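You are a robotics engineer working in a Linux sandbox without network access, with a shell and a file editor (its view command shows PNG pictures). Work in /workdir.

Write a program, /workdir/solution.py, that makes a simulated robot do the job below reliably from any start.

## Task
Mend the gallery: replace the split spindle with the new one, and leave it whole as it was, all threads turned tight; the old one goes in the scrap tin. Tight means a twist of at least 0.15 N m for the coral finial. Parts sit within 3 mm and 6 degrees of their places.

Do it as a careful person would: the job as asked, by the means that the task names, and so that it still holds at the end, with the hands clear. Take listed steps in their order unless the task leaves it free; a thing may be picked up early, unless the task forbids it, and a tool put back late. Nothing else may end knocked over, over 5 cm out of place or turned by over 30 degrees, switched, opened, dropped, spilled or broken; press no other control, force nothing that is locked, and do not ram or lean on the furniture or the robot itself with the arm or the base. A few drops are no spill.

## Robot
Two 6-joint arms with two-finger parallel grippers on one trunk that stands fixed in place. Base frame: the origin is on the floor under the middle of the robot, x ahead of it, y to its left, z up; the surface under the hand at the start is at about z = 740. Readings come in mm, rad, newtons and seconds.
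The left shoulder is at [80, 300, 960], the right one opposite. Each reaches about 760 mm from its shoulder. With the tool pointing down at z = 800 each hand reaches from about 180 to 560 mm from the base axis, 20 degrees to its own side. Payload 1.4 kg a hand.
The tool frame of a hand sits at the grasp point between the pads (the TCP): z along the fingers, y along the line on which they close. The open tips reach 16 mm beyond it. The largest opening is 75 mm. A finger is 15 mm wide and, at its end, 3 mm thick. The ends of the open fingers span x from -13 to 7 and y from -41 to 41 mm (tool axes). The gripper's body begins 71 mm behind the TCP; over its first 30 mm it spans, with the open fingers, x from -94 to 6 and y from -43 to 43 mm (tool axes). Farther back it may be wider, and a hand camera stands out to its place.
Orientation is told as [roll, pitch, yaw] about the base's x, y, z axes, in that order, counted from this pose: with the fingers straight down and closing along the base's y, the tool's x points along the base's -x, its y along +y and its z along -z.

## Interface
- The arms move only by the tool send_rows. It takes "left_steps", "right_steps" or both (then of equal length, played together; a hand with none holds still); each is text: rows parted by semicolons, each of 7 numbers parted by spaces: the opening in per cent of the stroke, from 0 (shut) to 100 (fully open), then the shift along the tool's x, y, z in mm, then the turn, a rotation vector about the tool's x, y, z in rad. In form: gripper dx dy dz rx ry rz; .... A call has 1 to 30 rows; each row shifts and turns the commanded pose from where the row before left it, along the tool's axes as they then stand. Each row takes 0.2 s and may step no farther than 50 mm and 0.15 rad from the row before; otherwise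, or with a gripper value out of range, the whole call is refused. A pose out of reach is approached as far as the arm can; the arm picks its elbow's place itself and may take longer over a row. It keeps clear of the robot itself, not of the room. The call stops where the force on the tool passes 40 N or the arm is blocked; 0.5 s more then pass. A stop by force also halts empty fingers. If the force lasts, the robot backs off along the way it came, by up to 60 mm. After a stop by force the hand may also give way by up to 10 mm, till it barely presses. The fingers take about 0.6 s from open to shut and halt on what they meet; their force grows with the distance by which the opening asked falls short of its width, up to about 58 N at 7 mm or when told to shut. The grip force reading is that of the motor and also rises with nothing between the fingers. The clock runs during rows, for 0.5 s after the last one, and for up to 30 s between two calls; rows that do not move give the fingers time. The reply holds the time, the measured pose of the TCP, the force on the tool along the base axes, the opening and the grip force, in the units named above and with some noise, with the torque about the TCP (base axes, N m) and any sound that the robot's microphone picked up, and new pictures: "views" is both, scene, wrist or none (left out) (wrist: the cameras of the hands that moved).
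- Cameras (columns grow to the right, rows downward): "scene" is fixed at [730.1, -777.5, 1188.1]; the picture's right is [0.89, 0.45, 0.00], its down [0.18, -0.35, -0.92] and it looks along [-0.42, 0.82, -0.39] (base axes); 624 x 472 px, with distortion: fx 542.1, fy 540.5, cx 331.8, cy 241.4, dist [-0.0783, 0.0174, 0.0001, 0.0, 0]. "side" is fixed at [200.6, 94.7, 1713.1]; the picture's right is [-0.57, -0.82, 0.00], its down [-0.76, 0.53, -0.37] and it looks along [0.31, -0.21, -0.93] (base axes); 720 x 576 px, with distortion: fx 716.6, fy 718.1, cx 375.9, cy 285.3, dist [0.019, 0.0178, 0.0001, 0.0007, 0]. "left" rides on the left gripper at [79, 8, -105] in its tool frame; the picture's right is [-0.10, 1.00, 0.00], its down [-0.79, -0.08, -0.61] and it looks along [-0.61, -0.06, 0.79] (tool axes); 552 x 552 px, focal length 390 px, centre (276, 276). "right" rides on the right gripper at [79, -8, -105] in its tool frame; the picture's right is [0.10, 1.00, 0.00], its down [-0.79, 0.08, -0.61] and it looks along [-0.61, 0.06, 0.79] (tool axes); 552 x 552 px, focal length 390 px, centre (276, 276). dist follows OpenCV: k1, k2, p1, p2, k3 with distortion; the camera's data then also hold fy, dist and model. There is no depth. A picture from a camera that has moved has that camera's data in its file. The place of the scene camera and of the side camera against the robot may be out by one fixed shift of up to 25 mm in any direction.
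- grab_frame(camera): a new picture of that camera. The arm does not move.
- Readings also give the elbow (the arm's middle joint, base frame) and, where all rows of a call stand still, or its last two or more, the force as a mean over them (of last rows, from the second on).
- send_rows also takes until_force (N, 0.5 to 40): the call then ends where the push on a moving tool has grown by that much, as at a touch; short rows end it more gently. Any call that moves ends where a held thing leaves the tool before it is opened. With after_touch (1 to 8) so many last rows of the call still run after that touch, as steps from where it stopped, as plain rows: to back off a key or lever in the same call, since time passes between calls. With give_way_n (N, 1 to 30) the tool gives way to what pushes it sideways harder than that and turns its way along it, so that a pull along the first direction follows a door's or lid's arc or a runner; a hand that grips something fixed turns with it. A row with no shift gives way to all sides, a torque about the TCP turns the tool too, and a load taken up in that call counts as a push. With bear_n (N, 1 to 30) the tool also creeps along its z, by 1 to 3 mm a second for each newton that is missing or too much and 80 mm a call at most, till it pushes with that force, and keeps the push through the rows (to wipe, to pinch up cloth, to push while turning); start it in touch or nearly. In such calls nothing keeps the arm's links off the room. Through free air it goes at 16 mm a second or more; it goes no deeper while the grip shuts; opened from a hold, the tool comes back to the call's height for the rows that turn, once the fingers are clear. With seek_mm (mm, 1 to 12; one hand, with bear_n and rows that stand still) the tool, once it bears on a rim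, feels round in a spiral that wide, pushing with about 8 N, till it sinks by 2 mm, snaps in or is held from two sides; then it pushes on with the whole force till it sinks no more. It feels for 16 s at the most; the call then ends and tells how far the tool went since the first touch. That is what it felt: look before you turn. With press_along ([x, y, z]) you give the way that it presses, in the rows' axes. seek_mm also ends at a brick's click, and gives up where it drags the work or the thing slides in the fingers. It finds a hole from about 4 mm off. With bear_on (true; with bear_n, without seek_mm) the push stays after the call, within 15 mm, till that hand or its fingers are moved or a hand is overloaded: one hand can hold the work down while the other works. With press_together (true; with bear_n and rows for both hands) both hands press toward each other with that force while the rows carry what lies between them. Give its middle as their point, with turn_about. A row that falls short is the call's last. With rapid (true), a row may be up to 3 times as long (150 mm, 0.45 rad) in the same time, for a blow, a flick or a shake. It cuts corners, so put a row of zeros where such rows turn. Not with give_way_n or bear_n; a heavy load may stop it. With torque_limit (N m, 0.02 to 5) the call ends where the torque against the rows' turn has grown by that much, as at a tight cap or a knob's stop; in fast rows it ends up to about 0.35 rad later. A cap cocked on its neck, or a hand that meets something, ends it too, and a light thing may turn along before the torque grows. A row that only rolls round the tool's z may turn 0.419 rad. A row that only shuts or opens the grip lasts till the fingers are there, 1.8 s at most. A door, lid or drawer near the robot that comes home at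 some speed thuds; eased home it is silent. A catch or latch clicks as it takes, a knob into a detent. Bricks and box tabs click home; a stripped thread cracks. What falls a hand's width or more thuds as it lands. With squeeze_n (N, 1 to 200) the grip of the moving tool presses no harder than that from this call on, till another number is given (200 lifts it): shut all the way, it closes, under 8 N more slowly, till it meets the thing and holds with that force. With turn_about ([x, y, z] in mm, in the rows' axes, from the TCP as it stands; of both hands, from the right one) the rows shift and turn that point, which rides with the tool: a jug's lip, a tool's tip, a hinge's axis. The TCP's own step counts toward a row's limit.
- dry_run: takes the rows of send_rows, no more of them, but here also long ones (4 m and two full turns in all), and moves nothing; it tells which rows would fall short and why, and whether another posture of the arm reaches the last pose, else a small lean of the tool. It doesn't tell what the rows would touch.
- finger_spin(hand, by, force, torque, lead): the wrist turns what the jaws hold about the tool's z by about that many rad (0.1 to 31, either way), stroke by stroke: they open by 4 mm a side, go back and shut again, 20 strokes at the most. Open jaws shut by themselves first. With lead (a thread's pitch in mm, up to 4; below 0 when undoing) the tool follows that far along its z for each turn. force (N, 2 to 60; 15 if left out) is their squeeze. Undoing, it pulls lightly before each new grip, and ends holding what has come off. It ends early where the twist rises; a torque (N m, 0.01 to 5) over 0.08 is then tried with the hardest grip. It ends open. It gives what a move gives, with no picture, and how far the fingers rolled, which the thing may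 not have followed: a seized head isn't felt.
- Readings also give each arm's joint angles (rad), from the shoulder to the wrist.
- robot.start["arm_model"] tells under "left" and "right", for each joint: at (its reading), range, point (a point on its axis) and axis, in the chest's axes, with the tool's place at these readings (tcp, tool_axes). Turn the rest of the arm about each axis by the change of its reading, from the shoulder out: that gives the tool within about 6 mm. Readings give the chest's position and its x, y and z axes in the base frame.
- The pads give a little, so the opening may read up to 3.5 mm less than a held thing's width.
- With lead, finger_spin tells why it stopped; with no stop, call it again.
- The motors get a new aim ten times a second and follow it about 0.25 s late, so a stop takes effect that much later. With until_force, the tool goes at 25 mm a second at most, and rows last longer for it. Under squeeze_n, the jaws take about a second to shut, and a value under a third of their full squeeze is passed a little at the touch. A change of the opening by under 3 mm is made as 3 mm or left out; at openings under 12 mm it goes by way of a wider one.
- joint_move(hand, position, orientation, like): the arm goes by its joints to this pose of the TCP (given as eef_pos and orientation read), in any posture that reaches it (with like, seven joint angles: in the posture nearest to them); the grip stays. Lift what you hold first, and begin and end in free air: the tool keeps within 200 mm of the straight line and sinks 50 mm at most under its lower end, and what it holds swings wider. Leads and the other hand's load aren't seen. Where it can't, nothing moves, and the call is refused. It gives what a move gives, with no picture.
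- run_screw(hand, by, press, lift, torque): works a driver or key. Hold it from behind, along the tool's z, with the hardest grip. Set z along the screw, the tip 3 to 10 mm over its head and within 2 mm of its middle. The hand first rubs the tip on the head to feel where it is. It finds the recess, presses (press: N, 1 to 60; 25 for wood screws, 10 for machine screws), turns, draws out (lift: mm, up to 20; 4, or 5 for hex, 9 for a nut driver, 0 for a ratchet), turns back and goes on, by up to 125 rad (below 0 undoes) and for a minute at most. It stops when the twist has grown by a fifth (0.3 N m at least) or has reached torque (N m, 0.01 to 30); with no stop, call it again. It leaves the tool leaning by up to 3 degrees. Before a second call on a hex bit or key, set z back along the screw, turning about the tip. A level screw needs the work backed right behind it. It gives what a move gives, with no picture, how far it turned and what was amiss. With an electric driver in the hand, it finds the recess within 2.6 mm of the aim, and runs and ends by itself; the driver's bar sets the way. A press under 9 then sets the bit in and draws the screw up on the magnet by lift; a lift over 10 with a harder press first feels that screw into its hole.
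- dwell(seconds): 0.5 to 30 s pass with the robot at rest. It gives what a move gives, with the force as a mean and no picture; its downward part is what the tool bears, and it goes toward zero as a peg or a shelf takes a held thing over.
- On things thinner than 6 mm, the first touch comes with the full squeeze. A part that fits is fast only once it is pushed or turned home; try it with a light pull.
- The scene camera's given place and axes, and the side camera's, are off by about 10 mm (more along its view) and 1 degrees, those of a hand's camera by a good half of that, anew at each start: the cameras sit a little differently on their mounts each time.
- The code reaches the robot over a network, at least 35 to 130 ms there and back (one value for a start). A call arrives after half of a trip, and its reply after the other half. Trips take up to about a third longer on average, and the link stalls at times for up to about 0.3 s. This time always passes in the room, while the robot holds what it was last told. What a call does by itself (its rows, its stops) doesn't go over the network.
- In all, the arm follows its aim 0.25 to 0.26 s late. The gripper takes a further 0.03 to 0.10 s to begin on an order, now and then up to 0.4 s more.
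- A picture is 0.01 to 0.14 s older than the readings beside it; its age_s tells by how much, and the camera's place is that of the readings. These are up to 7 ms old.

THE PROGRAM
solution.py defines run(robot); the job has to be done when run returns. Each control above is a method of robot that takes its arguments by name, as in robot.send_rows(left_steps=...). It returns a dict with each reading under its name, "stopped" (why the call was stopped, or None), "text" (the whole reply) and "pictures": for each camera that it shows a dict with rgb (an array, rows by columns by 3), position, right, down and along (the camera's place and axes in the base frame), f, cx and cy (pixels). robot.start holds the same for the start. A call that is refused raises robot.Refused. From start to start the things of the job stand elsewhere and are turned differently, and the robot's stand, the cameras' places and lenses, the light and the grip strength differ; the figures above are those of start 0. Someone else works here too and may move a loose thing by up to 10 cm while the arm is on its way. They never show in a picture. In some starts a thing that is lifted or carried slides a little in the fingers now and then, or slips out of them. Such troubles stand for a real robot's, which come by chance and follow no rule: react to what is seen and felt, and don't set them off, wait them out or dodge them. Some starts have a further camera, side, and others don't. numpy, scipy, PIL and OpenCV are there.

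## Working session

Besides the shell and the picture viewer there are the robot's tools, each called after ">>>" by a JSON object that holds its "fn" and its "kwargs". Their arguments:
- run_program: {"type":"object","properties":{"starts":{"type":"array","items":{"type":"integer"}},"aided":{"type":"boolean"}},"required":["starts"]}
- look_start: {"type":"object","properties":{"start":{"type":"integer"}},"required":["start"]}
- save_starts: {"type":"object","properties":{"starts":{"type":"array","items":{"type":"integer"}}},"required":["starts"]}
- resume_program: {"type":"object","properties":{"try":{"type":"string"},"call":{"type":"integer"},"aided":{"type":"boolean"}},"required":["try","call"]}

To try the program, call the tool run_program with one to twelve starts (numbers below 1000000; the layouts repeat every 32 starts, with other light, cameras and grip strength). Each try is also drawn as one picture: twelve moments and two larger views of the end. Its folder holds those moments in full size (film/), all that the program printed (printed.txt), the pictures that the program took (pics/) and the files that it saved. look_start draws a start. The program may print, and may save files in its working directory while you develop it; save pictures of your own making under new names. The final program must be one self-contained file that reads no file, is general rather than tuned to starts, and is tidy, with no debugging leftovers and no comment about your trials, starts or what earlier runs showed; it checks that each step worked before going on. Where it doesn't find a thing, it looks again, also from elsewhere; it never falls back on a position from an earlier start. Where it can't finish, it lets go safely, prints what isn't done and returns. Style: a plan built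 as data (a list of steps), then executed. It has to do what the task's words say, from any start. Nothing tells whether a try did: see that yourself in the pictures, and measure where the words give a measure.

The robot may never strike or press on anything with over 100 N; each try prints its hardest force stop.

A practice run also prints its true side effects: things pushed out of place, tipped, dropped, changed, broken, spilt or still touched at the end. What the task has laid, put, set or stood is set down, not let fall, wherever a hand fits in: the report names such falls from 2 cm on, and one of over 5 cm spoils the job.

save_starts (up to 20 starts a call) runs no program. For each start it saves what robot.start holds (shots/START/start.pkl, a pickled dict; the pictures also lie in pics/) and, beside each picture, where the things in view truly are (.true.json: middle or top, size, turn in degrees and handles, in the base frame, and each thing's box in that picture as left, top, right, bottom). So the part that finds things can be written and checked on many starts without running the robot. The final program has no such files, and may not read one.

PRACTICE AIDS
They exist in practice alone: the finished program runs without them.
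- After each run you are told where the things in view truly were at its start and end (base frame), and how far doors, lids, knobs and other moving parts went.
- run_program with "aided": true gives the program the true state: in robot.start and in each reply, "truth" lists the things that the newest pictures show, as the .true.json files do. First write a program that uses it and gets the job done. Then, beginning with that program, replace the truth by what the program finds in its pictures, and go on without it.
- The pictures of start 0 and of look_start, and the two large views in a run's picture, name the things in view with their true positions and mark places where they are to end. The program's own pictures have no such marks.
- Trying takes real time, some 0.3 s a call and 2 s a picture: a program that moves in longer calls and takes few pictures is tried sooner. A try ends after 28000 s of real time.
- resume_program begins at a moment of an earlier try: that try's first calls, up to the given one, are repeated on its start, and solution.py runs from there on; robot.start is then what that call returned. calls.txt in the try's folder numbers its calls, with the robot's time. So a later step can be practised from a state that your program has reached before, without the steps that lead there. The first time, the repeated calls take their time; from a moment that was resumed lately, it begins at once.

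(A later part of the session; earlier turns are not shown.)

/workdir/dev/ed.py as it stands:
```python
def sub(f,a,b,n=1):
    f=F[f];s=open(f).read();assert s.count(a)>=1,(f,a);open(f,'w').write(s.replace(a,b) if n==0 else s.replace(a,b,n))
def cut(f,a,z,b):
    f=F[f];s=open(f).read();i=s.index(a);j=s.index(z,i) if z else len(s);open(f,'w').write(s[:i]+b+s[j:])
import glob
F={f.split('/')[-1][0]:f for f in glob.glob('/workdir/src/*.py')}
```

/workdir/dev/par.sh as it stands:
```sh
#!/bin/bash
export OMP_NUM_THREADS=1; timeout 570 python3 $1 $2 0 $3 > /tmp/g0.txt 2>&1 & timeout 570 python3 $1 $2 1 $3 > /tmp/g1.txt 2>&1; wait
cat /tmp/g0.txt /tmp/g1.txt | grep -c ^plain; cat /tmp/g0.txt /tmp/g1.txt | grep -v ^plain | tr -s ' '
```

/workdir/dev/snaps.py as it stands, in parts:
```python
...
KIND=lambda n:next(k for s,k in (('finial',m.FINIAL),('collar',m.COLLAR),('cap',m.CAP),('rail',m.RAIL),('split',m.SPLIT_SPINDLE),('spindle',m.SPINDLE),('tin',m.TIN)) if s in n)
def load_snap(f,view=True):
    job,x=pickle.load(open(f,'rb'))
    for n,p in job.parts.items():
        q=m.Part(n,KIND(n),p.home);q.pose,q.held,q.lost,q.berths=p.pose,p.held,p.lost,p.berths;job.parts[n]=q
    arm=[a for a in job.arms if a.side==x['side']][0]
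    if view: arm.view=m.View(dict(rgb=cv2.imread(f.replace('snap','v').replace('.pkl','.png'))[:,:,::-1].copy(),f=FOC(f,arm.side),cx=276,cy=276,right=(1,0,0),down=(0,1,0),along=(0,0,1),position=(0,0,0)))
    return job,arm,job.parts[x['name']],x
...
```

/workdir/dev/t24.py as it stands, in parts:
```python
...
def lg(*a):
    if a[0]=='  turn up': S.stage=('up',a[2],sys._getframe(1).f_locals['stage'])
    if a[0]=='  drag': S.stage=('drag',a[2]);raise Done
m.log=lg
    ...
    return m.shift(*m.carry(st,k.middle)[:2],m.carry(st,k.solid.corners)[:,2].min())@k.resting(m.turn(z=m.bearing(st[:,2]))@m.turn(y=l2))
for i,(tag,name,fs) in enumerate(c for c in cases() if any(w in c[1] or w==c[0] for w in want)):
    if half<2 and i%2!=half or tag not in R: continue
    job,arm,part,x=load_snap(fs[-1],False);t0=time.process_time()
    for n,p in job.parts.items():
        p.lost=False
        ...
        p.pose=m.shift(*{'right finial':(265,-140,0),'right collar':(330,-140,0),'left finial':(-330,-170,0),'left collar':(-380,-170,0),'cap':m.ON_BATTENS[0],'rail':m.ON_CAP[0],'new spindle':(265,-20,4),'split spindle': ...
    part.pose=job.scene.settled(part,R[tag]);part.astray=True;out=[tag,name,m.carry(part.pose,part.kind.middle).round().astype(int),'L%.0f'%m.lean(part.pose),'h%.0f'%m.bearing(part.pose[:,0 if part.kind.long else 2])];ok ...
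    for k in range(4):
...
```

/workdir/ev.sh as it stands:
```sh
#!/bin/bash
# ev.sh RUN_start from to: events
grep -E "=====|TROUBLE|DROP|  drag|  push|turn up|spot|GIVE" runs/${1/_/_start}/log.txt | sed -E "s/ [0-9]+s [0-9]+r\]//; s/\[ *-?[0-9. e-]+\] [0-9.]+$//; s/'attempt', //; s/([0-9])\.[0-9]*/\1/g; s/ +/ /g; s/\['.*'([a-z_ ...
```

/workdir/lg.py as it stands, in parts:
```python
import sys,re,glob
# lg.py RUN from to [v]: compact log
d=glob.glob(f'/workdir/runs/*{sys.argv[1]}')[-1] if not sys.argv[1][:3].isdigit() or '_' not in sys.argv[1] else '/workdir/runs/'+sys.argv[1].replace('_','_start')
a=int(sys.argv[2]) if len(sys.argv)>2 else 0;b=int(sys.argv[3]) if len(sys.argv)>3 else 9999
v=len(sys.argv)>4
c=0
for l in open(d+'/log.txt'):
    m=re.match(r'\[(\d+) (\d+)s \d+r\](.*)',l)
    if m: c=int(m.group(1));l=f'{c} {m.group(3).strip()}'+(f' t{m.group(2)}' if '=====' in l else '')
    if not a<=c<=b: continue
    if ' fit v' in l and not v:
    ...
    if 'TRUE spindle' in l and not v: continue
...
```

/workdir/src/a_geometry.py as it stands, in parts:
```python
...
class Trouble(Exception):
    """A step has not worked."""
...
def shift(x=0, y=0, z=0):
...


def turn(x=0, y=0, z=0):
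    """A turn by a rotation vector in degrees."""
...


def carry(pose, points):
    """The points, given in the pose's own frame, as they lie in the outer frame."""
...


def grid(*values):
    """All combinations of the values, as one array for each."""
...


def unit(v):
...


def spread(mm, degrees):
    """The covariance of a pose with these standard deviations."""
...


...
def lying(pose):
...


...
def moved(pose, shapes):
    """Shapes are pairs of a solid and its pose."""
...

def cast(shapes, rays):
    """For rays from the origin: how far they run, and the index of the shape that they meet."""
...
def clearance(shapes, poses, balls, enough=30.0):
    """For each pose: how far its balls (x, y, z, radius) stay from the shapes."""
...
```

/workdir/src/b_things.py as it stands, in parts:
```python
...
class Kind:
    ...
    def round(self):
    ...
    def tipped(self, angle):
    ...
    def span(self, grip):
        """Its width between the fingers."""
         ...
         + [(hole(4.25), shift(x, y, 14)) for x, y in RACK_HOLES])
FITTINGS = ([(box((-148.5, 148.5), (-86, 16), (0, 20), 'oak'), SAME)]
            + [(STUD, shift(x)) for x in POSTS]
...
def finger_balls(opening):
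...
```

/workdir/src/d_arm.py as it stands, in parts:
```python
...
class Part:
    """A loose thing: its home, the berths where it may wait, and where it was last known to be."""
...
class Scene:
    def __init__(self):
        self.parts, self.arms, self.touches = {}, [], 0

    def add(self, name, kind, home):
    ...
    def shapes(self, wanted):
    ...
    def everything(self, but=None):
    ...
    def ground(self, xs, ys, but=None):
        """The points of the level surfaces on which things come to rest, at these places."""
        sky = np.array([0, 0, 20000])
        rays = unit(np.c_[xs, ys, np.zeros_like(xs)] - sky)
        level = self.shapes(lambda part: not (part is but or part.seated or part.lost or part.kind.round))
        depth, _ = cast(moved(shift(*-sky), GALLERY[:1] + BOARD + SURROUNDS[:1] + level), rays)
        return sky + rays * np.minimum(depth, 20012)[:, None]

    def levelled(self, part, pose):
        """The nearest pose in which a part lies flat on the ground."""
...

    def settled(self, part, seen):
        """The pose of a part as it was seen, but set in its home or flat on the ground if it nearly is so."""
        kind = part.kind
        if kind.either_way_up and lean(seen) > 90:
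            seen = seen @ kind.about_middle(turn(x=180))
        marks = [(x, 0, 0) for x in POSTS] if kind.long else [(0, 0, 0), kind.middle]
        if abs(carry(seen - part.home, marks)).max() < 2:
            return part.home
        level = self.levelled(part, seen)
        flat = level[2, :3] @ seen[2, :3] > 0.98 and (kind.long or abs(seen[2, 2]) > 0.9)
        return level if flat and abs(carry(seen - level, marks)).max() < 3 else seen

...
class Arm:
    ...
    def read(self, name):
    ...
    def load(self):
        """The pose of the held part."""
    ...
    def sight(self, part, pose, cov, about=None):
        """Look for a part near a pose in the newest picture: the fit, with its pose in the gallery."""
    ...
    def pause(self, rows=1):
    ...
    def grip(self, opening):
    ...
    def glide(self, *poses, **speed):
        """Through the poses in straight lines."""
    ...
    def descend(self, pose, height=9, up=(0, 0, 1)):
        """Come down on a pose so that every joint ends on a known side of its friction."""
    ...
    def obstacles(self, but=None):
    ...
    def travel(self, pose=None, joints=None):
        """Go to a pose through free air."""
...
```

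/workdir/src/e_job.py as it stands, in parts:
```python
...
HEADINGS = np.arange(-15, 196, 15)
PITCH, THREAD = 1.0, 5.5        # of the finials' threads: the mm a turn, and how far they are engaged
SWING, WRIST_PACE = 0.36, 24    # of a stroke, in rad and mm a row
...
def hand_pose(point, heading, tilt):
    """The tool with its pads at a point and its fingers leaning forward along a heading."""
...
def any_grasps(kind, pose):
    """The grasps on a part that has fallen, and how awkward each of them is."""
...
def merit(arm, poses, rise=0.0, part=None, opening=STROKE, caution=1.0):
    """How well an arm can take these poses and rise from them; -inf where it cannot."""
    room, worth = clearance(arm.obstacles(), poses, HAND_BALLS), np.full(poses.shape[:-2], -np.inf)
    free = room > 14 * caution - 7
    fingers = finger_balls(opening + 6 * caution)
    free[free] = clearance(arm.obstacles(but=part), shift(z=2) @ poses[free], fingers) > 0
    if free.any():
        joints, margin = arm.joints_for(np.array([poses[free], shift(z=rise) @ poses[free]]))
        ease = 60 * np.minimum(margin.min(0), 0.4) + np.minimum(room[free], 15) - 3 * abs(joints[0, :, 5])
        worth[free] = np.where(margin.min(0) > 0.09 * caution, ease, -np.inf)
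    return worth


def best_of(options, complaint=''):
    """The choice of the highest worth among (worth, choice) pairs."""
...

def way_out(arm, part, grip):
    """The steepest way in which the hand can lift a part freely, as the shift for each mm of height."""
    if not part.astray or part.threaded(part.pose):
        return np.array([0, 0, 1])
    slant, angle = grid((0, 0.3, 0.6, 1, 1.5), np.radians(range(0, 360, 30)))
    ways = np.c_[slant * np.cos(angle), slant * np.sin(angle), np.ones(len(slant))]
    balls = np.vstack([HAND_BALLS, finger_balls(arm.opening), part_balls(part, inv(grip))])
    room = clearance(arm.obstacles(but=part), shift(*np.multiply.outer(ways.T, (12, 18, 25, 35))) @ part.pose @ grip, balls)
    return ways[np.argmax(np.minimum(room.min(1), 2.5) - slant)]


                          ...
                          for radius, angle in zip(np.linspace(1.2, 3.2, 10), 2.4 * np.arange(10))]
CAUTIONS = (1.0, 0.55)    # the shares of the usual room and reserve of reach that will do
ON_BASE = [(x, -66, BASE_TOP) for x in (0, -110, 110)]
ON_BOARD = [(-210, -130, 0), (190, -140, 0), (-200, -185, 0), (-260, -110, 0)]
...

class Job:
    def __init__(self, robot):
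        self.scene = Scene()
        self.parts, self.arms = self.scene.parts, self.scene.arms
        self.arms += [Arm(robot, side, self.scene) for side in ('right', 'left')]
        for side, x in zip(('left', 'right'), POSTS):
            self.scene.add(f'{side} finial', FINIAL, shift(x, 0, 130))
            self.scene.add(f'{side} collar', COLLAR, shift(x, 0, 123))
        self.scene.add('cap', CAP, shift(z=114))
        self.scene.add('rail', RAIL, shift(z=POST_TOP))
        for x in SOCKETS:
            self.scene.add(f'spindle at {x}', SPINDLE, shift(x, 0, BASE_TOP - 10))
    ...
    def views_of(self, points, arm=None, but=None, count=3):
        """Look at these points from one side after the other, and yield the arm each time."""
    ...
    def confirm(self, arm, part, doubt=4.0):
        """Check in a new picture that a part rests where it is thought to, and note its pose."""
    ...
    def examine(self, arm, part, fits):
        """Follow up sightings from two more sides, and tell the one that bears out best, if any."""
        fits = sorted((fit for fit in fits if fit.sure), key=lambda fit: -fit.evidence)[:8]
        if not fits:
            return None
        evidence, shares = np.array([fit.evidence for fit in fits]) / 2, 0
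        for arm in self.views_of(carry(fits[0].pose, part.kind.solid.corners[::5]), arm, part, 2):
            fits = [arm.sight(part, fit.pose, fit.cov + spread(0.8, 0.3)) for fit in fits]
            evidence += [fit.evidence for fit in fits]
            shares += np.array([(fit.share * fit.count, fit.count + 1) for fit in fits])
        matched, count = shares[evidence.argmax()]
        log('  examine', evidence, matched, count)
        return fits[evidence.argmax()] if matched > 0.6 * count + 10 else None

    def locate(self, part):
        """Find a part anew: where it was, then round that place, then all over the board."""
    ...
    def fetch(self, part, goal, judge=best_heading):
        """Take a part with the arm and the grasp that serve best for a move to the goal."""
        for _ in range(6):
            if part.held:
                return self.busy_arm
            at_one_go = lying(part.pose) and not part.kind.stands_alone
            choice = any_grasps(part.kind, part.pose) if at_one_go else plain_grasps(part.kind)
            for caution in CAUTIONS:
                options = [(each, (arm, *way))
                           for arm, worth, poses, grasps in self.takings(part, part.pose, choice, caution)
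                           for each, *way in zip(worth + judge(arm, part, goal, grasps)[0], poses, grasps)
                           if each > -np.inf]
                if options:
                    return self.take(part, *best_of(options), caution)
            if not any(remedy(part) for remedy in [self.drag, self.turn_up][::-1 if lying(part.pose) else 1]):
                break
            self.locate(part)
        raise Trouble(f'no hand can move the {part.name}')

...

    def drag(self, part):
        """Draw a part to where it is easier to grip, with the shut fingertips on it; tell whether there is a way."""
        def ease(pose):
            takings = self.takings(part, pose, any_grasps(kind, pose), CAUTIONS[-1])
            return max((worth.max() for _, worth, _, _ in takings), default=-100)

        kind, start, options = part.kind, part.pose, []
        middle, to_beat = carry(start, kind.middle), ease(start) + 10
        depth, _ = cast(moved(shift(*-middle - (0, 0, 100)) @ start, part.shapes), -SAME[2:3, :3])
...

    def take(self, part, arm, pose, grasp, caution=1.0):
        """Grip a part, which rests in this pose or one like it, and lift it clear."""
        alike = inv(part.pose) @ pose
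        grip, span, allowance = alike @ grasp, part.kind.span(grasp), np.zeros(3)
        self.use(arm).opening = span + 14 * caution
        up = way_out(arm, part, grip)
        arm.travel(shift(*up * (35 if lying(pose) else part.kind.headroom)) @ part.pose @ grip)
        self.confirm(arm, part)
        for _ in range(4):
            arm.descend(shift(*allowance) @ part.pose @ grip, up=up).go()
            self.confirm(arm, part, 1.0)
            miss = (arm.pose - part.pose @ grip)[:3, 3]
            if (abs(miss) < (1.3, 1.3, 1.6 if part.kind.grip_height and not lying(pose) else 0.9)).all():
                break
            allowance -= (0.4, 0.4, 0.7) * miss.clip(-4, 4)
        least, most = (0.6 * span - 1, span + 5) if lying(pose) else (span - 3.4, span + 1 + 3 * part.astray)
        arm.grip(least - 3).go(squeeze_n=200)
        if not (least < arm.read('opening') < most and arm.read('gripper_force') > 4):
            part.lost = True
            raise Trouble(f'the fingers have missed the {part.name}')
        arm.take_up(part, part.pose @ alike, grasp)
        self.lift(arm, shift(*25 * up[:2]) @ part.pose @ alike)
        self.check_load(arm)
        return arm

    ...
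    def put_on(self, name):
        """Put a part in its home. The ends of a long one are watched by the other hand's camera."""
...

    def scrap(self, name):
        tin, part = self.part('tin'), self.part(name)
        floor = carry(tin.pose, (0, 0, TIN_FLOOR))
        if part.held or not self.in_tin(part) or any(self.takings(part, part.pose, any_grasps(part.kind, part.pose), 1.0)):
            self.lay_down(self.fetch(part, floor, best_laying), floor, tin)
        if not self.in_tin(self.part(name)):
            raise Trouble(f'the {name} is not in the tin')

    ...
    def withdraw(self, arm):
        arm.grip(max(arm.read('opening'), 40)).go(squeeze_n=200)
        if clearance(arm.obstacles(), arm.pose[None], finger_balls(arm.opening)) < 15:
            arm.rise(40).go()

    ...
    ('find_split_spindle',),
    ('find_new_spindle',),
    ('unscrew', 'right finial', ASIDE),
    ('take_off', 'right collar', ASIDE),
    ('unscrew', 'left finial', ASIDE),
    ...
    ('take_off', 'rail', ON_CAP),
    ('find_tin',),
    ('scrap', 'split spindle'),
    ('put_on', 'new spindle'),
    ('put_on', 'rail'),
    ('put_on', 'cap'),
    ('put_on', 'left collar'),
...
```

```bash
cd /workdir; python3 lg.py 024_292 82 94 | grep -v " fit v" | cut -c1-170; python3 lg.py 024_292 103 110 | grep -v " fit v"| cut -c1-170;  python3 lg.py 024_292 112 346 | grep -E "TRUE|spot|TROUBLE|confirm|load" | cut -c1-150 | head -40
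```

```text
82 TRUE coral finial [198. -144. 17.] tilt 0 yaw -77.0
82 confirm right finial [198.1 -143.7 0. 0. 0. -0.]
82 ===== 4 take_off ['right collar'] t213
83 l g<travel 15 pad [136.1 0.38 160.8] err [-3.0 0.6 -3.7] F [1.3 -0.3 0.2] [0.05 0.01 -0.01] op 36.4 0.1
84 confirm right collar [140.2 -0.31 123. 0. -0. -0.]
85 l g<take 11 pad [138.1 -0.14 132.2] err [-1.1 0.07 -3.4] F [-0.4 0.3 0.3] [0.02 0.02 0.02] op 36.4 0.2
86 confirm right collar [139.9 -0.33 123. -0. 0. -0.]
87 l g<take 10 pad [138.3 0.22 136.4] err [-1.4 0.53 -1.6] F [-0.6 -0.9 0.4] [0.03 -0.03 0.01] op 36.4 0.0
88 confirm right collar [139.9 -0.34 123. -0. 0. -0.]
89 l g<take 10 pad [139.5 -0.37 137.3] err [-0.52 0.23 -0.04] F [-0.2 -0.3 0.3] [-0.01 0.02 0.05] op 36.4 0.0
90 confirm right collar [140.0 -0.39 123. -0. 0. -0.]
91 l g<take 10 pad [138.2 -0.38 132.5] err [-1.8 0.21 -3.7] F [0.9 0.1 0.5] [0. -0.01 0.01] op 36.4 0.0
92 confirm right collar [140.0 -0.3 123. -0. 0. -0.]
93 l g<take 1 pad [138.3 -0.4 134.3] err [-1.6 0.58 -1.7] F [0.3 1. -0.4] [-0.15 0.05 -0.23] op 28.0 57.1 {'squeeze_n': 200}
93 TROUBLE the fingers have missed the right collar ['attempt', 'take_off', 'fetch', 'take']
103 examine [80.4 -46.7 0.81 -19.0 -22.5 -28.0 79.4] 176.9 227.0
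103 spot right collar [140. 0. 126.5] 0.0 [139.9 -0.01 122.6 -0.04 0.18 0.] 0.8
104 l g<travel 15 pad [137.8 -0.2 164.3] err [-1.4 0. -0.33] F [1.5 -0.3 0.1] [-0.01 0.01 0.04] op 37.1 0.1
105 confirm right collar [140.1 -0.22 123. 0. -0. -0.]
106 l g<take 11 pad [138.2 -0.65 135.2] err [-1.0 -0.44 -0.38] F [-0.2 -0.5 0.7] [0.03 0.01 -0.01] op 37.1 0.0
107 confirm right collar [139.9 -0.31 123. -0. 0. -0.]
108 l g<take 1 pad [140.0 0.34 136.8] err [0.4 0.31 0.8] F [-0.2 -1. 0.9] [0. 0.06 -0.02] op 22.8 56.1 {'squeeze_n': 200}
109 l g<lift 10 pad [139.5 0.1 167.3] err [-0.52 0.11 -0.49] F [-0.1 0.3 -1.3] [0. -0.02 0.] op 22.8 56.2
110 TRUE brass collar [140. -0. 157.] tilt 0 yaw 0.0
110 load right collar [139.1 0.19 154.2 -0.15 0.89 14.6] lean 0.9
110 DROP right collar row 5 of 17 at [146.2 -26.4 153.4]
112 TROUBLE induced drop ['attempt', 'take_off', 'set_down', 'bring', 'travel', 'g']
117 TRUE brass collar [202. -166. 12.] tilt 56 yaw 58.0
184 spot right collar [295.5 -176.1 2.0] 32.0 [295.3 -177.9 -0.95 -31.7 2.9 0.13] 0.0
186 confirm right collar [298.3 -173.2 -0.93 -33.3 2.2 0.33]
188 confirm right collar [298.4 -174.0 -1.1 -33.1 2.0 0.4]
188 TROUBLE the right collar is not where it should be ['attempt', 'take_off', 'fetch', 'take', 'confirm']
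285 TROUBLE there is no place to look from ['attempt', 'take_off', 'part', 'locate', '<genexpr>', 'views_of', 'best_of']
307 spot right collar [200. -164.8 11.5] 120.5 [201.9 -167.2 13.3 -123.5 60.6 71.0] 0.6
309 confirm right collar [202.5 -167.2 13.3 -123.8 60.9 70.3]
311 TRUE coral finial [199. -143. 17.] tilt 2 yaw -73.0
311 confirm right collar [203.3 -165.3 13.3 -123.0 61.0 70.3]
313 TRUE brass collar [199. -160. 3.] tilt 0 yaw 70.0
313 TRUE coral finial [199. -139. 17.] tilt 0 yaw -62.0
313 confirm right collar [205.2 -163.7 12.9 -122.0 60.4 71.7]
315 confirm right collar [205.7 -163.4 13.2 -122.1 60.7 71.]
317 confirm right collar [206.2 -163.1 12.8 -121.2 60.5 71.6]
320 TRUE brass collar [197. -165. 3.] tilt 0 yaw 71.0
320 TRUE coral finial [192. -156. 40.] tilt 3 yaw -59.0
320 TROUBLE the right collar does not sit in the fingers ['attempt', 'take_off', 'fetch', '<genexpr>', 'turn_up', 'take', 'check_load']
324 TROUBLE the hand cannot put the right collar there ['attempt', 'put_away', 'set_down', 'bring', 'best_of']
332 TROUBLE the hand cannot put the right collar there ['attempt', 'put_away', 'set_down', 'bring', 'best_of']
340 TROUBLE the right collar is stuck ['attempt', 'put_away', 'recover', 'lift']
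344 TROUBLE the right collar is stuck ['attempt', 'put_away', 'recover', 'lift']
346 TROUBLE stopped in row 2 (right hand): the held thing left the tool; the commanded pose is now the measured one ['attempt', 'recover', 'g', 'sd', 
```

```bash
cd /workdir; for s in 290 295; do echo "== $s"; ./ev.sh 024_$s 8 9 20; done; for s in 294 311; do echo "== $s"; ./ev.sh 024_$s 11 end 9; done; for s in 292 296; do echo == $s;  python3 lg.py 024_$s 0 9999 v | grep -E "=====|TRUE spindle|DROP" | awk '/=====|DROP/ || $(NF-2)>4' | cut -c1-110 | tail -12; done;  python3 lg.py 024_289 0 9999 v | grep -E "=====|TRUE coral|DROP" | awk '/=====|DROP/ || $(NF-2)>9' | cut -c1-110
```

```text
== 290
206 ===== 8 take_off ['rail']
215 DROP rail row 11 of 17 at [ -7 -136 53]
226 spot rail [ -11 -111 6 ] 1e-06 
226 drag right [-45 0 0]
237 spot rail [ -13 -111 6 ] 1e-06 
237 drag right [-80 0 0]
241 TROUBLE  5 (right hand): the force on the tool passed its limit at 40 N (the readings are from after the stop) sd.go
251 spot rail [ -13 -112 6 ] 0 
251 drag right [-80 0 0]
262 spot rail [ -18 -112 6 ] 0 
262 drag right [-80 0 0]
273 spot rail [ -21 -111 6 ] 0 
273 drag right [-80 0 0]
284 spot rail [ -24 -111 6 ] 1e-06 
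284 turn up right 15 [ 0 -64 42] 0 1
295 TROUBLE the fingers have missed the rail turn_up.take
305 spot rail [ -25 -104 6 ] 8e-07 
305 drag right [-80 0 0]
316 spot rail [ -28 -104 6 ] 0 
316 drag right [-80 0 0]
== 295
217 ===== 8 take_off ['rail']
226 DROP rail row 4 of 17 at [-16 -40 158]
237 spot rail [ -5 -54 47 ] 179 
237 drag right [ 0 -24 0]
247 spot rail [ -5 -68 47 ] 180 
247 TROUBLE no hand can move the rail ['take_off', 'fetch']
248 TROUBLE 100 is not a number from 0 to 100 call._answer
250 GIVE UP
251 TROUBLE 100 is not a number from 0 to 100 call._answer
259 ===== 9 find_tin []
== 294
351 ===== 11 put_on ['new spindle']
363 DROP new spindle row 15 of 26 at [ 22 -66 78]
374 spot new spindle [ 38 -130 7] 89 
374 TROUBLE no hand can move the new spindle ['put_on', 'fetch']
383 GIVE UP
387 ===== end
== 311
408 ===== 11 put_on ['new spindle']
420 DROP new spindle row 17 of 28 at [ -1 -96 121]
431 spot new spindle [ -64 -111 6] 89 
431 drag right [ 0 -80 0]
442 spot new spindle [ -65 -112 6] 89 
442 drag right [ 0 -80 0]
453 spot new spindle [ -65 -114 6] 89 
453 drag right [ 0 -80 0]
464 spot new spindle [ -65 -114 6] 89 
== 292
507 ===== 10 scrap ['split spindle'] t1294
518 DROP split spindle row 11 of 30 at [-116.3 -13.1 226.5]
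551 ===== 11 put_on ['new spindle'] t1391
565 DROP new spindle row 6 of 27 at [168.7 -43.8 74.1]
572 TRUE spindle [231. 14. 22.] tilt 90 yaw -4.0
585 TRUE spindle [231. 15. 44.] tilt 90 yaw -4.0
587 TRUE spindle [113. -68. 71.] tilt 90 yaw 0.0
591 TRUE spindle [109. -66. 47.] tilt 90 yaw 1.0
609 TRUE spindle [108. -66. 67.] tilt 90 yaw -1.0
612 TRUE spindle [-42. -0. 92.] tilt 179 yaw 154.0
614 TRUE spindle [-45. -0. 70.] tilt 180 yaw 154.0
620 ===== end t1542
== 296
192 ===== 7 take_off ['cap'] t470
217 DROP cap row 11 of 18 at [-7.0 -133.2 54.8]
418 ===== 8 take_off ['rail'] t1365
430 ===== 9 find_tin [] t1388
437 ===== 10 scrap ['split spindle'] t1411
448 DROP split spindle row 13 of 29 at [-184.0 -76.5 65.9]
479 ===== 11 put_on ['new spindle'] t1492
493 DROP new spindle row 17 of 26 at [-15.6 -61.3 72.5]
501 TRUE spindle [-13. -128. 8.] tilt 90 yaw -86.0
512 TRUE spindle [-13. -136. 8.] tilt 90 yaw 94.0
522 TRUE spindle [-12. -143. 8.] tilt 90 yaw 94.0
556 ===== end t1740
0 ===== 0 find_gallery [] real 2 t0
11 ===== 1 find_split_spindle [] real 58 t36
14 ===== 2 find_new_spindle [] real 69 t48
16 ===== end real 76 cpu 12 t52
16 ===== 3 unscrew ['right finial'] t52
69 DROP right finial row 11 of 22 at [189.9 -97.3 76.0]
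76 TRUE coral finial [177. -90. 12.] tilt 73 yaw -23.0
85 TRUE coral finial [175. -93. 13.] tilt 90 yaw -18.0
87 TRUE coral finial [175. -95. 12.] tilt 90 yaw -18.0
98 TRUE coral finial [175. -97. 12.] tilt 76 yaw -30.0
110 TRUE coral finial [174. -98. 12.] tilt 81 yaw -25.0
112 TRUE coral finial [175. -100. 12.] tilt 90 yaw -25.0
115 TRUE coral finial [178. -115. 35.] tilt 89 yaw -25.0
117 TRUE coral finial [186. -135. 42.] tilt 90 yaw -105.0
121 TRUE coral finial [183. -141. 12.] tilt 90 yaw -105.0
139 TRUE coral finial [182. -140. 35.] tilt 90 yaw -106.0
141 TRUE coral finial [113. -66. 83.] tilt 10 yaw 166.0
163 ===== 4 take_off ['right collar'] t405
181 ===== 5 unscrew ['left finial'] t439
227 ===== flip t566
241 ===== 6 take_off ['left collar'] t603
288 ===== 7 take_off ['cap'] t726
301 ===== 8 take_off ['rail'] t756
308 DROP rail row 7 of 17 at [13.2 -91.5 105.4]
315 TRUE coral finial [-60. -122. 12.] tilt 90 yaw -81.0
331 ===== 9 find_tin [] t843
333 ===== 10 scrap ['split spindle'] t851
344 DROP split spindle row 4 of 23 at [-44.4 49.6 68.9]
375 ===== 11 put_on ['new spindle'] t942
385 DROP new spindle row 8 of 27 at [187.8 -73.5 106.5]
440 ===== end t1108
```

```bash
cd /workdir; ls runs/024_start292 | grep -v "^v[0-9]\|^ck"; for s in 292 296; do python3 lg.py 024_$s 430 9999 v | grep -E "TRUE spindle" | tail -12 | cut -c1-70 | tr '\n' ';'; echo; done; python3 lg.py 024_290 237 241 | grep -v " fit v" | cut -c1-170;  python3 lg.py 024_290 284 295 | grep -v " fit v" | cut -c1-170
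```

```text
calls.txt
film
film.png
fits.pkl
log.txt
pics
printed.txt
solution.py
470 TRUE spindle [6. -11. 71.] tilt 20 yaw -13.0;472 TRUE spindle [48. -0. 70.] tilt 4 yaw 0.0;479 TRUE spindle [10. -10. 72.] tilt 22 yaw -14.0;479 TRUE spindle [45. -0. 70.] tilt 0 yaw 1.0;565 TRUE spindle [266. -21. 90.] tilt 1 yaw 1.0;572 TRUE spindle [231. 14. 22.] tilt 90 yaw -4.0;585 TRUE spindle [231. 15. 44.] tilt 90 yaw -4.0;587 TRUE spindle [113. -68. 71.] tilt 90 yaw 0.0;591 TRUE spindle [109. -66. 47.] tilt 90 yaw 1.0;609 TRUE spindle [108. -66. 67.] tilt 90 yaw -1.0;612 TRUE spindle [-42. -0. 92.] tilt 179 yaw 154.0;614 TRUE spindle [-45. -0. 70.] tilt 180 yaw 154.0;
493 TRUE spindle [265. -21. 93.] tilt 0 yaw 0.0;501 TRUE spindle [-13. -128. 8.] tilt 90 yaw -86.0;512 TRUE spindle [-13. -136. 8.] tilt 90 yaw 94.0;522 TRUE spindle [-12. -143. 8.] tilt 90 yaw 94.0;543 TRUE spindle [-89. 2. 96.] tilt 1 yaw 1.0;545 TRUE spindle [-47. 2. 98.] tilt 0 yaw -49.0;548 TRUE spindle [-46. 1. 88.] tilt 1 yaw -49.0;550 TRUE spindle [-44. 2. 75.] tilt 0 yaw -49.0;552 TRUE spindle [-44. 2. 71.] tilt 0 yaw -49.0;
237 examine [250.6 240.3 231.3 128.9 126.7 19.6 -10.9 7.4] 434.1 445.0
237 spot rail [-13.2 -111.7 6.8] 1.2e-06 [-13.2 -111.7 0.16 0.38 -0.02 -0.16] 1.0
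237 drag right [-80. 0. 0.]
238 r g<travel 24 pad [-21.0 -111.4 50.5] err [-0.46 -1.6 1.9] F [-1.6 0.1 2.5] [-0.04 -0.07 -0.04] op 74.5 0.1
239 confirm rail [-13.2 -111.7 -0.2 -0. 0. -0.23]
241 !! send_rows stopped in row 5 (right hand): the force on the tool passed its limit at 40 N (the readings are from after the stop); the commanded pose is now the measu
241 TROUBLE stopped in row 5 (right hand): the force on the tool passed its limit at 40 N (the readings are from after the stop); the commanded pose is now the measured o
284 examine [234.1 233.6 53.7 56.8 170.9 114.7 114.5 111.8] 407.0 414.0
284 spot rail [-24.8 -111.4 6.8] 1.2e-06 [-24.8 -111.4 0.12 0.46 0.02 0.2] 1.0
284 turn up right 15.0 [0. -64.2 42.9] 0.55 1.0
285 !! send_rows None ['stops so far: 1, the hardest at 40 N']
285 r g<travel 25 pad [-177.1 -105.0 37.5] err [-2.1 6.8 4.2] F [-0.1 -0.3 0.2] [-0.04 0. -0.01] op 30.0 0.1
286 confirm rail [-25.1 -111.6 -0.2 -0. 0. 0.12]
287 !! send_rows None ['stops so far: 1, the hardest at 40 N']
287 r g<take 10 pad [-175.5 -106.2 25.5] err [-0.23 5.6 14.6] F [-0.8 -0.5 6.9] [-0.1 0.1 -0.02] op 30.0 0.3
288 confirm rail [-25.1 -111.5 -0.2 -0. 0.01 0.16]
289 !! send_rows None ['stops so far: 1, the hardest at 40 N']
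289 r g<take 10 pad [-176.1 -106.4 25.8] err [-1.1 7.0 17.7] F [-1. 0. 8.8] [-0.1 0.16 -0.04] op 30.0 0.5
290 confirm rail [-25.1 -111.5 -0.2 -0. 0.01 0.15]
291 !! send_rows None ['stops so far: 1, the hardest at 40 N']
291 r g<take 10 pad [-176.1 -106.5 25.8] err [-1.3 8.5 20.5] F [-1.4 -1.2 7.6] [-0.09 0.15 -0.02] op 30.0 0.6
292 confirm rail [-25.1 -111.5 -0.19 -0. 0.01 0.15]
293 !! send_rows None ['stops so far: 1, the hardest at 40 N']
293 r g<take 10 pad [-176.0 -106.5 25.7] err [-1.6 10.0 23.2] F [-1.7 -0.8 10.3] [-0.06 0.17 0.01] op 30.0 0.0
294 confirm rail [-25.2 -111.6 -0.19 -0. 0.01 0.11]
295 !! send_rows None ['stops so far: 1, the hardest at 40 N']
295 r g<take 1 pad [-176.0 -111.2 25.4] err [-1.4 5.2 22.7] F [-2.4 -2.7 9.4] [-0.1 0.07 -0.01] op 16.4 0.7 {'squeeze_n': 200}
295 TROUBLE the fingers have missed the rail ['attempt', 'take_off', 'fetch', '<genexpr>', 'turn_up', 'take']
```

```bash
cd /workdir; cp -r src tmp/src_v6
cat > /tmp/e1.py <<'E'
from ed import *
sub('e',"arm.grip(max(arm.read('opening'), 40))","arm.grip(np.clip(arm.read('opening'), 40, STROKE))")
cut('e',"DRAGS = ","\n\n\nclass Job","""PUSHES = ([(0, y, 0) for y in (12, -12, -20, -28, -36, -44, -56, -80)]
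          + [(side * x, 0, 0) for side in (1, -1) for x in (14, 30, 50, 80, 130)])""")
cut('e',"    def drag(self","    def take(self",'''    def push(self, part):
        """Push a part with the shut fingers to where it is easier to grip; tell whether there is a way."""
        def ease(pose):
            takings = self.takings(part, pose, any_grasps(part.kind, pose), CAUTIONS[-1])
            return max((worth.max() for _, worth, _, _ in takings), default=-100)

        start, to_beat, options = part.pose, ease(part.pose) + 10, []
        for way in np.array(PUSHES):
            end = self.scene.slid(part, way)
            if end is not None and (gain := ease(end)) > to_beat:
                for arm in self.arms:
                    worth, pose, stroke = best_pushing(arm, part, way)
                    options.append((worth / 2 + gain - norm(way) / 20, (arm, pose, way, stroke)))
        if not any(worth > -np.inf for worth, _ in options):
            return False
        arm, pose, way, stroke = best_of(options)
        log('  push', arm.side, way, stroke, carry(pose, FINGERTIP), pose[:3, 2])
        up = pose[:3, 2] / pose[2, 2]
        self.use(arm).opening = 40
        arm.travel(shift(*40 * up) @ pose)
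        self.confirm(arm, part)
        pose = shift(*(part.pose - start)[:2, 3]) @ pose
        part.pose, part.lost = shift(*way) @ start, True
        arm.grip(0).descend(shift(*16 * up) @ pose, up=up).go()
        pose = shift(*(shift(*16 * up) @ pose - arm.pose)[:2, 3] / 2) @ pose
        arm.glide(pose, shift(*stroke) @ pose, pace=3).pause(2).go()
        arm.glide(shift(*stroke + 45 * up - 6 * unit(way)) @ pose, pace=8, ease=[4]).go()
        return True

''')
sub('e',"[self.drag, self.turn_up]","[self.push, self.turn_up]")
sub('e',"def way_out(",'''def best_pushing(arm, part, way):
    """The best merit of a pose of the shut fingers close behind a part, that pose, and the stroke for a push."""
    middle, floor = carry(part.pose, part.kind.middle), carry(part.pose, part.kind.solid.corners)[:, 2].min()
    depth, _ = cast(moved(shift(*200 * unit(way) - middle) @ part.pose, part.shapes), unit(way)[None])
    heading, about_x, about_y, back = grid(HEADINGS[1::2], range(-10, 41, 10), range(-30, 31, 15), range(2, 17, 2))
    poses, fingers = turn(about_x, about_y) @ hand_pose((0, 0, 0), heading, 0), finger_balls(0)
    poses[:, :3, 3] += middle - np.outer(200 - depth + back, unit(way)) - carry(poses, FINGERTIP)
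    poses[:, 2, 3] += floor + 2 - carry(poses, fingers[:, :3])[..., 2].min(1)
    gap = clearance(moved(part.pose, part.shapes), poses, np.vstack([fingers, fingers - (0, 0, 3, 0)]))
    poses, gap = poses[abs(gap - 2.5) < 2.5], gap[abs(gap - 2.5) < 2.5]
    strokes = way + np.outer(gap + 1, unit(way))
    path = np.array([poses @ shift(z=-20), poses, shift(*strokes.T / 2) @ poses, shift(*strokes.T) @ poses])
    worth = merit(arm, path, 20, part, -2, CAUTIONS[-1]).min(0) + 8 * np.minimum(gap, 3)
    worth += 8 * clearance(arm.obstacles(but=part), shift(z=2) @ poses, fingers, 3)
    return worth.max(), poses[worth.argmax()], strokes[worth.argmax()]


def way_out(''')
sub('e',"CAUTIONS = (1.0, 0.55)    # the shares of the usual room and reserve of reach that will do\n","")
sub('e',"PITCH, THREAD =","CAUTIONS = (1.0, 0.55)          # the shares of the usual room and reserve of reach that will do\nPITCH, THREAD =")
sub('d',"    def settled(self",'''    def slid(self, part, way):
        """Where a part comes to rest if it is slid so far; None if something is in its way or it would fall."""
        end, beyond = (self.levelled(part, shift(*way + more * unit(way)) @ part.pose) for more in (0, 13))
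        corners = part.kind.solid.corners
        skin = np.linspace(corners, corners * (-1, 1, 1), 25 if part.kind.long else 1).reshape(-1, 3)
        room = clearance(self.everything(but=part), np.linspace(part.pose, end, 12), np.c_[skin, 0 * skin[:, 0]], 0)
        fall = carry(part.pose - beyond, part.kind.middle)[2]
        return end if room.min() > room[0] - 2 and fall < 12 else None

    def occupied(self, part, pose):
        """Whether something that looks like a part is known to be in this pose of it."""
        alike = PEDESTALS + self.shapes(lambda other: other.kind is part.kind and not other.lost)
        return clearance(alike, pose[None], np.r_[part.kind.middle, 0][None])[0] < -1.5

    def settled(self''')
cut('b',"FITTINGS = ","SURROUNDS",'''PEDESTALS = [(box((-7, 7), (-7, 7), (-4, 12), 'wood'), shift(x, y)) for x in (230, 300) for y in (-105, -175)]
FITTINGS = [(box((-148.5, 148.5), (-86, 16), (0, 20), 'oak'), SAME), *((STUD, shift(x)) for x in POSTS), *PEDESTALS]
''')
sub('e',"""        fits = sorted((fit for fit in fits if fit.sure), key=lambda fit: -fit.evidence)[:8]
""","""        fits = [fit for fit in fits if fit.sure and not self.scene.occupied(part, fit.pose)]
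        fits = sorted(fits, key=lambda fit: -fit.evidence)[:8]
""")
cut('e',"        grip, span, allowance = alike","        self.use(arm).opening = span","""        grip, span, (allowance, miss) = alike @ grasp, part.kind.span(grasp), np.zeros((2, 3))
""")
cut('e',"            arm.descend(shift(*allowance) @ part.pose @ grip, up=up)","        least, most =","""            arm.descend(shift(*allowance) @ part.pose @ grip, max(9, miss[2] + 9), up).go()
            self.confirm(arm, part, 1.0)
            miss = (arm.pose - part.pose @ grip)[:3, 3]
            if (abs(miss) < (1.3, 1.3, 1.6 if part.kind.grip_height and not lying(pose) else 0.9)).all():
                break
            allowance -= ((0.4, 0.4, 0.7) if miss[2] < 6 else (0.8, 0.8, 0)) * miss.clip(-4, 4)
        if miss[2] > 6:
            self.scene.blocked.append(part.pose @ grip)
            raise Trouble(f'the fingers do not get round the {part.name}')
""")
sub('d',"self.parts, self.arms, self.touches = {}, [], 0","self.parts, self.arms, self.touches = {}, [], 0\n        self.blocked = []    # poses that a hand has failed to get into")
sub('e',"    fingers = finger_balls(opening + 6 * caution)\n","""    for pose in arm.scene.blocked:
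        free &= norm(carry(poses - pose, HAND_BALLS[-4:, :3]), axis=-1).max(-1) > 35
    fingers = finger_balls(opening + 6 * caution)
""")
sub('e',"    ('find_tin',),\n","")
sub('e',"    ('find_new_spindle',),\n","    ('find_new_spindle',),\n    ('find_tin',),\n")
sub('e',"        tin, part = self.part('tin'), self.part(name)\n","""        tin = self.parts['tin']
        if not self.busy_arm:
            self.locate(tin)
        part = self.part(name)
""")
E
cd dev; PYTHONPATH=. python3 /tmp/e1.py; cat snaps.py; cat t15.py | head -70
```

```text
from mock import *
import re
KIND=lambda n:next(k for s,k in (('finial',m.FINIAL),('collar',m.COLLAR),('cap',m.CAP),('rail',m.RAIL),('split',m.SPLIT_SPINDLE),('spindle',m.SPINDLE),('tin',m.TIN)) if s in n)
def load_snap(f,view=True):
    job,x=pickle.load(open(f,'rb'))
    for n,p in job.parts.items():
        q=m.Part(n,KIND(n),p.home);q.pose,q.held,q.lost,q.berths=p.pose,p.held,p.lost,p.berths;job.parts[n]=q
    arm=[a for a in job.arms if a.side==x['side']][0]
    if view: arm.view=m.View(dict(rgb=cv2.imread(f.replace('snap','v').replace('.pkl','.png'))[:,:,::-1].copy(),f=FOC(f,arm.side),cx=276,cy=276,right=(1,0,0),down=(0,1,0),along=(0,0,1),position=(0,0,0)))
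    return job,arm,job.parts[x['name']],x
def FOC(f,side):
    import json
    j=json.load(open(sorted(glob.glob(os.path.dirname(f)+f'/pics/*_{side}.json'))[-1]));return j['f']
def cases(run='023'):
    for d in sorted(glob.glob(f'/workdir/runs/{run}_*')):
        for l in open(d+'/log.txt'):
            if 'LANDED' in l:
                n=int(l.split()[-1]);yield d[-3:]+':%d'%n,l.split('LANDED ')[1].split(' (')[0],[f for f in (f'{d}/snap{k:03d}.pkl' for k in range(n-2,n+1)) if os.path.exists(f)]
from mock import *
def look(s,view=None,breadth=1):
    if getattr(s,'view',None) is None: s.view=m.View(s.robot.start['pictures'][s.side])
    S.pic+=1;return True
m.Arm.look=look;m.Arm.picture=lambda s:None;m.Arm.look_at_load=lambda s,w=None:True;m.Arm.still_holds=lambda s:True;m.Arm.take_bearings=lambda s,v,b:look(s)
def sight(s,part,pose,cov,breadth=1):
    f=m.Fit(pose,None,None,[1]*99);f.cov=cov
    if part.name=='new spindle' and pose[0,3]>200 and m.norm(pose[:2,3]-(265,-20))>9: f.share=0
    return f
m.Arm.sight=sight
m.Turning.comes_up=lambda s:s.height>5.6
tk=m.Arm.take_up;pd=m.Arm.put_down
def ht(a):
    P=a.pose;y=P[:3,1];h=np.degrees(np.arctan2(-y[0],y[1]));return f"{h:.0f}/{np.degrees(np.arcsin(-P[2,0])):.0f}/{a.joints_for(P)[1]:.1f}"
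def t(s,p,q,g): out.append(f'{p.name.replace(" ","")[:6]}:{s.side[0]} {ht(s)}');tk(s,p,q,g)
def d(s,q): out.append('>'+ht(s)+'@%.0f,%.0f |'%tuple(q[:2,3]));pd(s,q)
m.Arm.take_up=t;m.Arm.put_down=d
def fs(s):
    next(s.views_of([(x,0,68) for x in m.SOCKETS]));s.scene.add('split spindle',m.SPLIT_SPINDLE,s.parts.pop('spindle at -45').home)
m.Job.find_split_spindle=fs
m.log=lambda *a: a[0]=='  turning' and out.append('T%s %.0f %.0f..%.0f'%(a[1][0],*a[2:]))
for s in eval(sys.argv[1]):
    out=[];S.pic=0;x,y,h=LAY[s];m.Job.guess_gallery=lambda self,e,v:m.shift(x,y,752)@m.turn(z=h)
    r=Fake(pickle.load(open(f'/workdir/shots/{s}/start.pkl','rb')));t0=time.time();j=m.Job(r)
    try:
        for a,*dd in m.PLAN: getattr(j,a)(*dd)
    except m.Trouble as e: print('  TROUBLE',a,dd,e,[x.name for x in traceback.extract_tb(e.__traceback__)])
    print(s,LAY[s],f"sim {r.r['time']:.0f} pics {S.pic} cpu {time.time()-t0:.0f}",*out[:int(sys.argv[2])])
```

```bash
cd /workdir; cat > /tmp/e1.py <<'E'
from ed import *
sub('d',"other.kind is part.kind and not other.lost","other.kind.round == part.kind.round and not other.lost")
sub('e',"    def scrap(self",'''    def check_spindles(self):
        """See that all spindles stand in their sockets, and put back any that does not."""
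        row = [part for part in self.parts.values() if part.kind is SPINDLE]
        arm = next(self.views_of([(x, 0, z) for x in SOCKETS for z in (50, 108)]))
        for part in row:
            part.lost |= part.seated and arm.sight(part, part.home, spread(0.5, 1)).share < SEEN
        for part in sorted(row, key=lambda part: not part.held):
            self.put_on(part.name)

    def scrap(self''')
sub('e',"    ('put_on', 'rail'),\n","    ('check_spindles',),\n    ('put_on', 'rail'),\n")
E
cd dev; PYTHONPATH=. python3 /tmp/e1.py
python3 - <<'E'
s=open('/workdir/dev/t24.py').read()
s=s.replace("if a[0]=='  drag': S.stage=('drag',a[2]);raise Done","if a[0]=='  push': S.stage=('drag',a[2]);out.append(f'{a[1][0]} st{m.norm(a[3]-a[2]):.0f} z{a[5][:2].round(1)}');raise Done")
s=s.replace("    job,arm,part,x=load_snap(fs[-1],False);t0=time.process_time()\n","    job,arm,part,x=load_snap(fs[-1],False);job.scene.blocked=[];t0=time.process_time()\n")
open('/workdir/dev/t24.py','w').write(s)
i=s.index("for i,(tag,name,fs)");j=s.index("    part.pose=job.scene.settled")
t=s[:i]+'''C=[(296,7,'cap',(-10,-103.8,13.7),90,0),(298,7,'cap',(2,-118.7,9.7),-26.8,0),(307,7,'cap',(0,-116.2,8.5),-23.7,0),(311,7,'cap',(-5,-59.8,44.45),0,0),(311,7,'cap',(-5,-30,44.45),0,0),(298,7,'cap',(-5,-110,4.45),0,0),
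(290,8,'rail',(-11,-111.7,7),0,0),(290,8,'rail',(-11,-102,7),0,0),(295,8,'rail',(-5,-54,47),180,0),(295,8,'rail',(-5,-68,47),180,0),(294,11,'new spindle',(38,-128,8),90,5),(311,11,'new spindle',(-64,-111,8),90,10),(311,11,'new spindle',(24,-100,8),90,0),
(290,4,'right collar',(176,-33,3.5),180,0),(290,4,'right collar',(176,-33,3.5),0,0),(290,4,'right collar',(180,0,3.5),0,0),(291,4,'right collar',(140,-100,3.5),0,0),(291,4,'right collar',(120,-22,43.5),0,0),(292,6,'left collar',(-165,-50,3.5),0,0),
(292,6,'left collar',(-60,-98,3.5),0,0),(289,3,'right finial',(180,-20,12.4),80,70),(289,3,'right finial',(110,-109,12.4),80,0),(288,5,'left finial',(-110,-25,52.4),80,0),(288,5,'left finial',(-115,-22,57),0,0)]
R={}
for i,(st,k,name,mid,L,h) in enumerate(C):
    if half<2 and i%2!=half or not any(w in name or w==str(i) for w in want): continue
    tag=f'{i}:{st}';t0=time.process_time()
    job=[j for kk,j in (pickle.load(open(f,'rb')) for f in glob.glob(f'/workdir/runs/024_start{st}/ck*.pkl')) if kk==k][0];job.scene.blocked=[]
    for n,p in job.parts.items():
        q=m.Part(n,KIND(n),p.home);q.pose,q.berths=(q.home if p.seated else p.pose),p.berths;job.parts[n]=q
    if 'tin' not in job.parts: job.scene.add('tin',m.TIN,m.shift(-300,20))
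    part=job.parts[name];R[tag]=m.shift(*mid)@m.turn(z=h)@part.kind.tipped(L)@m.shift(*-part.kind.middle)
'''+s[j:]
open('/workdir/dev/t25.py','w').write(t)
E
./par.sh t25.py cap,rail,spindle,collar,finial
```

```text
2
ok 0:296 cap [ -10 -104 14] L90 h0 r st4 z[0.3 0.3] DRAG[-130 0] take l-0/40/0 c1.0 @[-90 3 4] up[-0.5 -0.9] UP60.0 l-0/40/-30 [ 0. -186.]; take r180/-0/0 c1.0 @[0 0 7] 19s
ok 2:307 cap [ 0 -116 8] L24 h0 l st4 z[0.5 0.5] DRAG[ 0 -12] take r180/-0/0 c1.0 @[0 0 7] 15s
ok 4:311 cap [ -5 -30 44] L0 h0 l st4 z[0.5 0.6] DRAG[80 0] r st5 z[0. 0.6] DRAG[ 0 -44] take r-0/-0/8 c1.0 @[0 0 7] 22s
ok 6:290 rail [ -11 -112 7] L0 h0 r st4 z[-0.3 0. ] DRAG[-130 0] take r180/25/0 c0.55 @[-40 0 14] 16s
BAD 8:295 rail [ -5 -54 47] L180 h0 l st5 z[0.2 0.5] DRAG[ 0 -28] 21s
BAD 10:294 new spindle [ 38 -128 8] L90 h5 23s
ok 12:311 new spindle [ 24 -100 8] L90 h0 r st6 z[0. 0.3] DRAG[130 0] take r0/10/15 c0.55 @[-7 0 68] up[-0.3 -0.5] UP90.0 r135/10/0 [-172. -213.]; take l135/-30/0 c1.0 @[ 0 0 67] 61s
BAD 14:290 right collar [176 -33 3] L0 h0 3s
BAD 16:291 right collar [ 140 -100 3] L0 h0 8s
BAD 18:292 left collar [-165 -50 3] L0 h0 2s
BAD 20:289 right finial [180 -20 12] L80 h70 5s
ok 22:288 left finial [-110 -25 52] L80 h0 take r-174/18/-29 c0.55 @[ 7 0 23] up[-0.2 -0.3] UP9.0 r-135/-51/0 [-112. -68.]; take r120/35/0 c1.0 @[ 0 0 22] 2s
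ok 1:298 cap [ 2 -119 10] L27 h0 l st4 z[0.3 0.3] DRAG[ 0 -20] take r180/-0/0 c1.0 @[0 0 7] 16s
ok 3:311 cap [ -5 -60 44] L0 h0 r st6 z[0. 0.5] DRAG[ 0 -20] take r-0/-0/8 c1.0 @[0 0 7] 17s
ok 5:298 cap [ -5 -110 4] L0 h0 r st5 z[0. 0.] DRAG[-130 0] l st5 z[0.5 0.3] DRAG[-50 0] take l-0/10/0 c1.0 @[ 0 0 11] UP0.0 l-0/10/0 [ 0. -190.]; take r180/-0/0 c1.0 @[0 0 7] 37s
ok 7:290 rail [ -11 -102 7] L0 h0 r st4 z[0. 0.2] DRAG[-130 0] take r180/5/0 c1.0 @[-40 0 14] up[-0. -0.6] 14s
BAD 9:295 rail [ -5 -68 47] L180 h0 8s
BAD 11:311 new spindle [ -64 -111 8] L90 h10 r st5 z[0.2 0.5] DRAG[-130 0] take l10/40/0 c1.0 @[-4 0 40] UP90.0 l90/40/0 [-260. -150.]; take l90/-0/0 c1.0 @[ 0 0 42] UP90.0 l90/-0/0 [-260. -150.]; take l90/-0/0 c1.0 @[ 0 0 42] UP90.0 l90/-0/0 [-260. -150.]; 80s
ok 13:290 right collar [176 -33 3] L180 h0 r st1 z[0. 0.6] DRAG[ 0 -28] take r-30/-30/0 c0.55 @[-5 0 -3] UP85.0 r60/65/0 [-112. -69.]; take r-120/-20/0 c1.0 @[ 5 0 -2] UP65.0 r-135/-45/0 [-112. -68.]; take r105/35/0 c1.0 @[-1 0 13] 10s
BAD 15:290 right collar [180 0 3] L0 h0 2s
BAD 19:292 left collar [-60 -98 3] L0 h0 8s
ok 21:289 right finial [ 110 -109 12] L80 h0 l st5 z[0.5 0.3] DRAG[80 0] take r-0/-20/0 c1.0 @[ 0 0 22] UP9.0 r105/51/0 [ 191. -143.]; take l0/30/0 c1.0 @[ 0 0 22] 13s
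```

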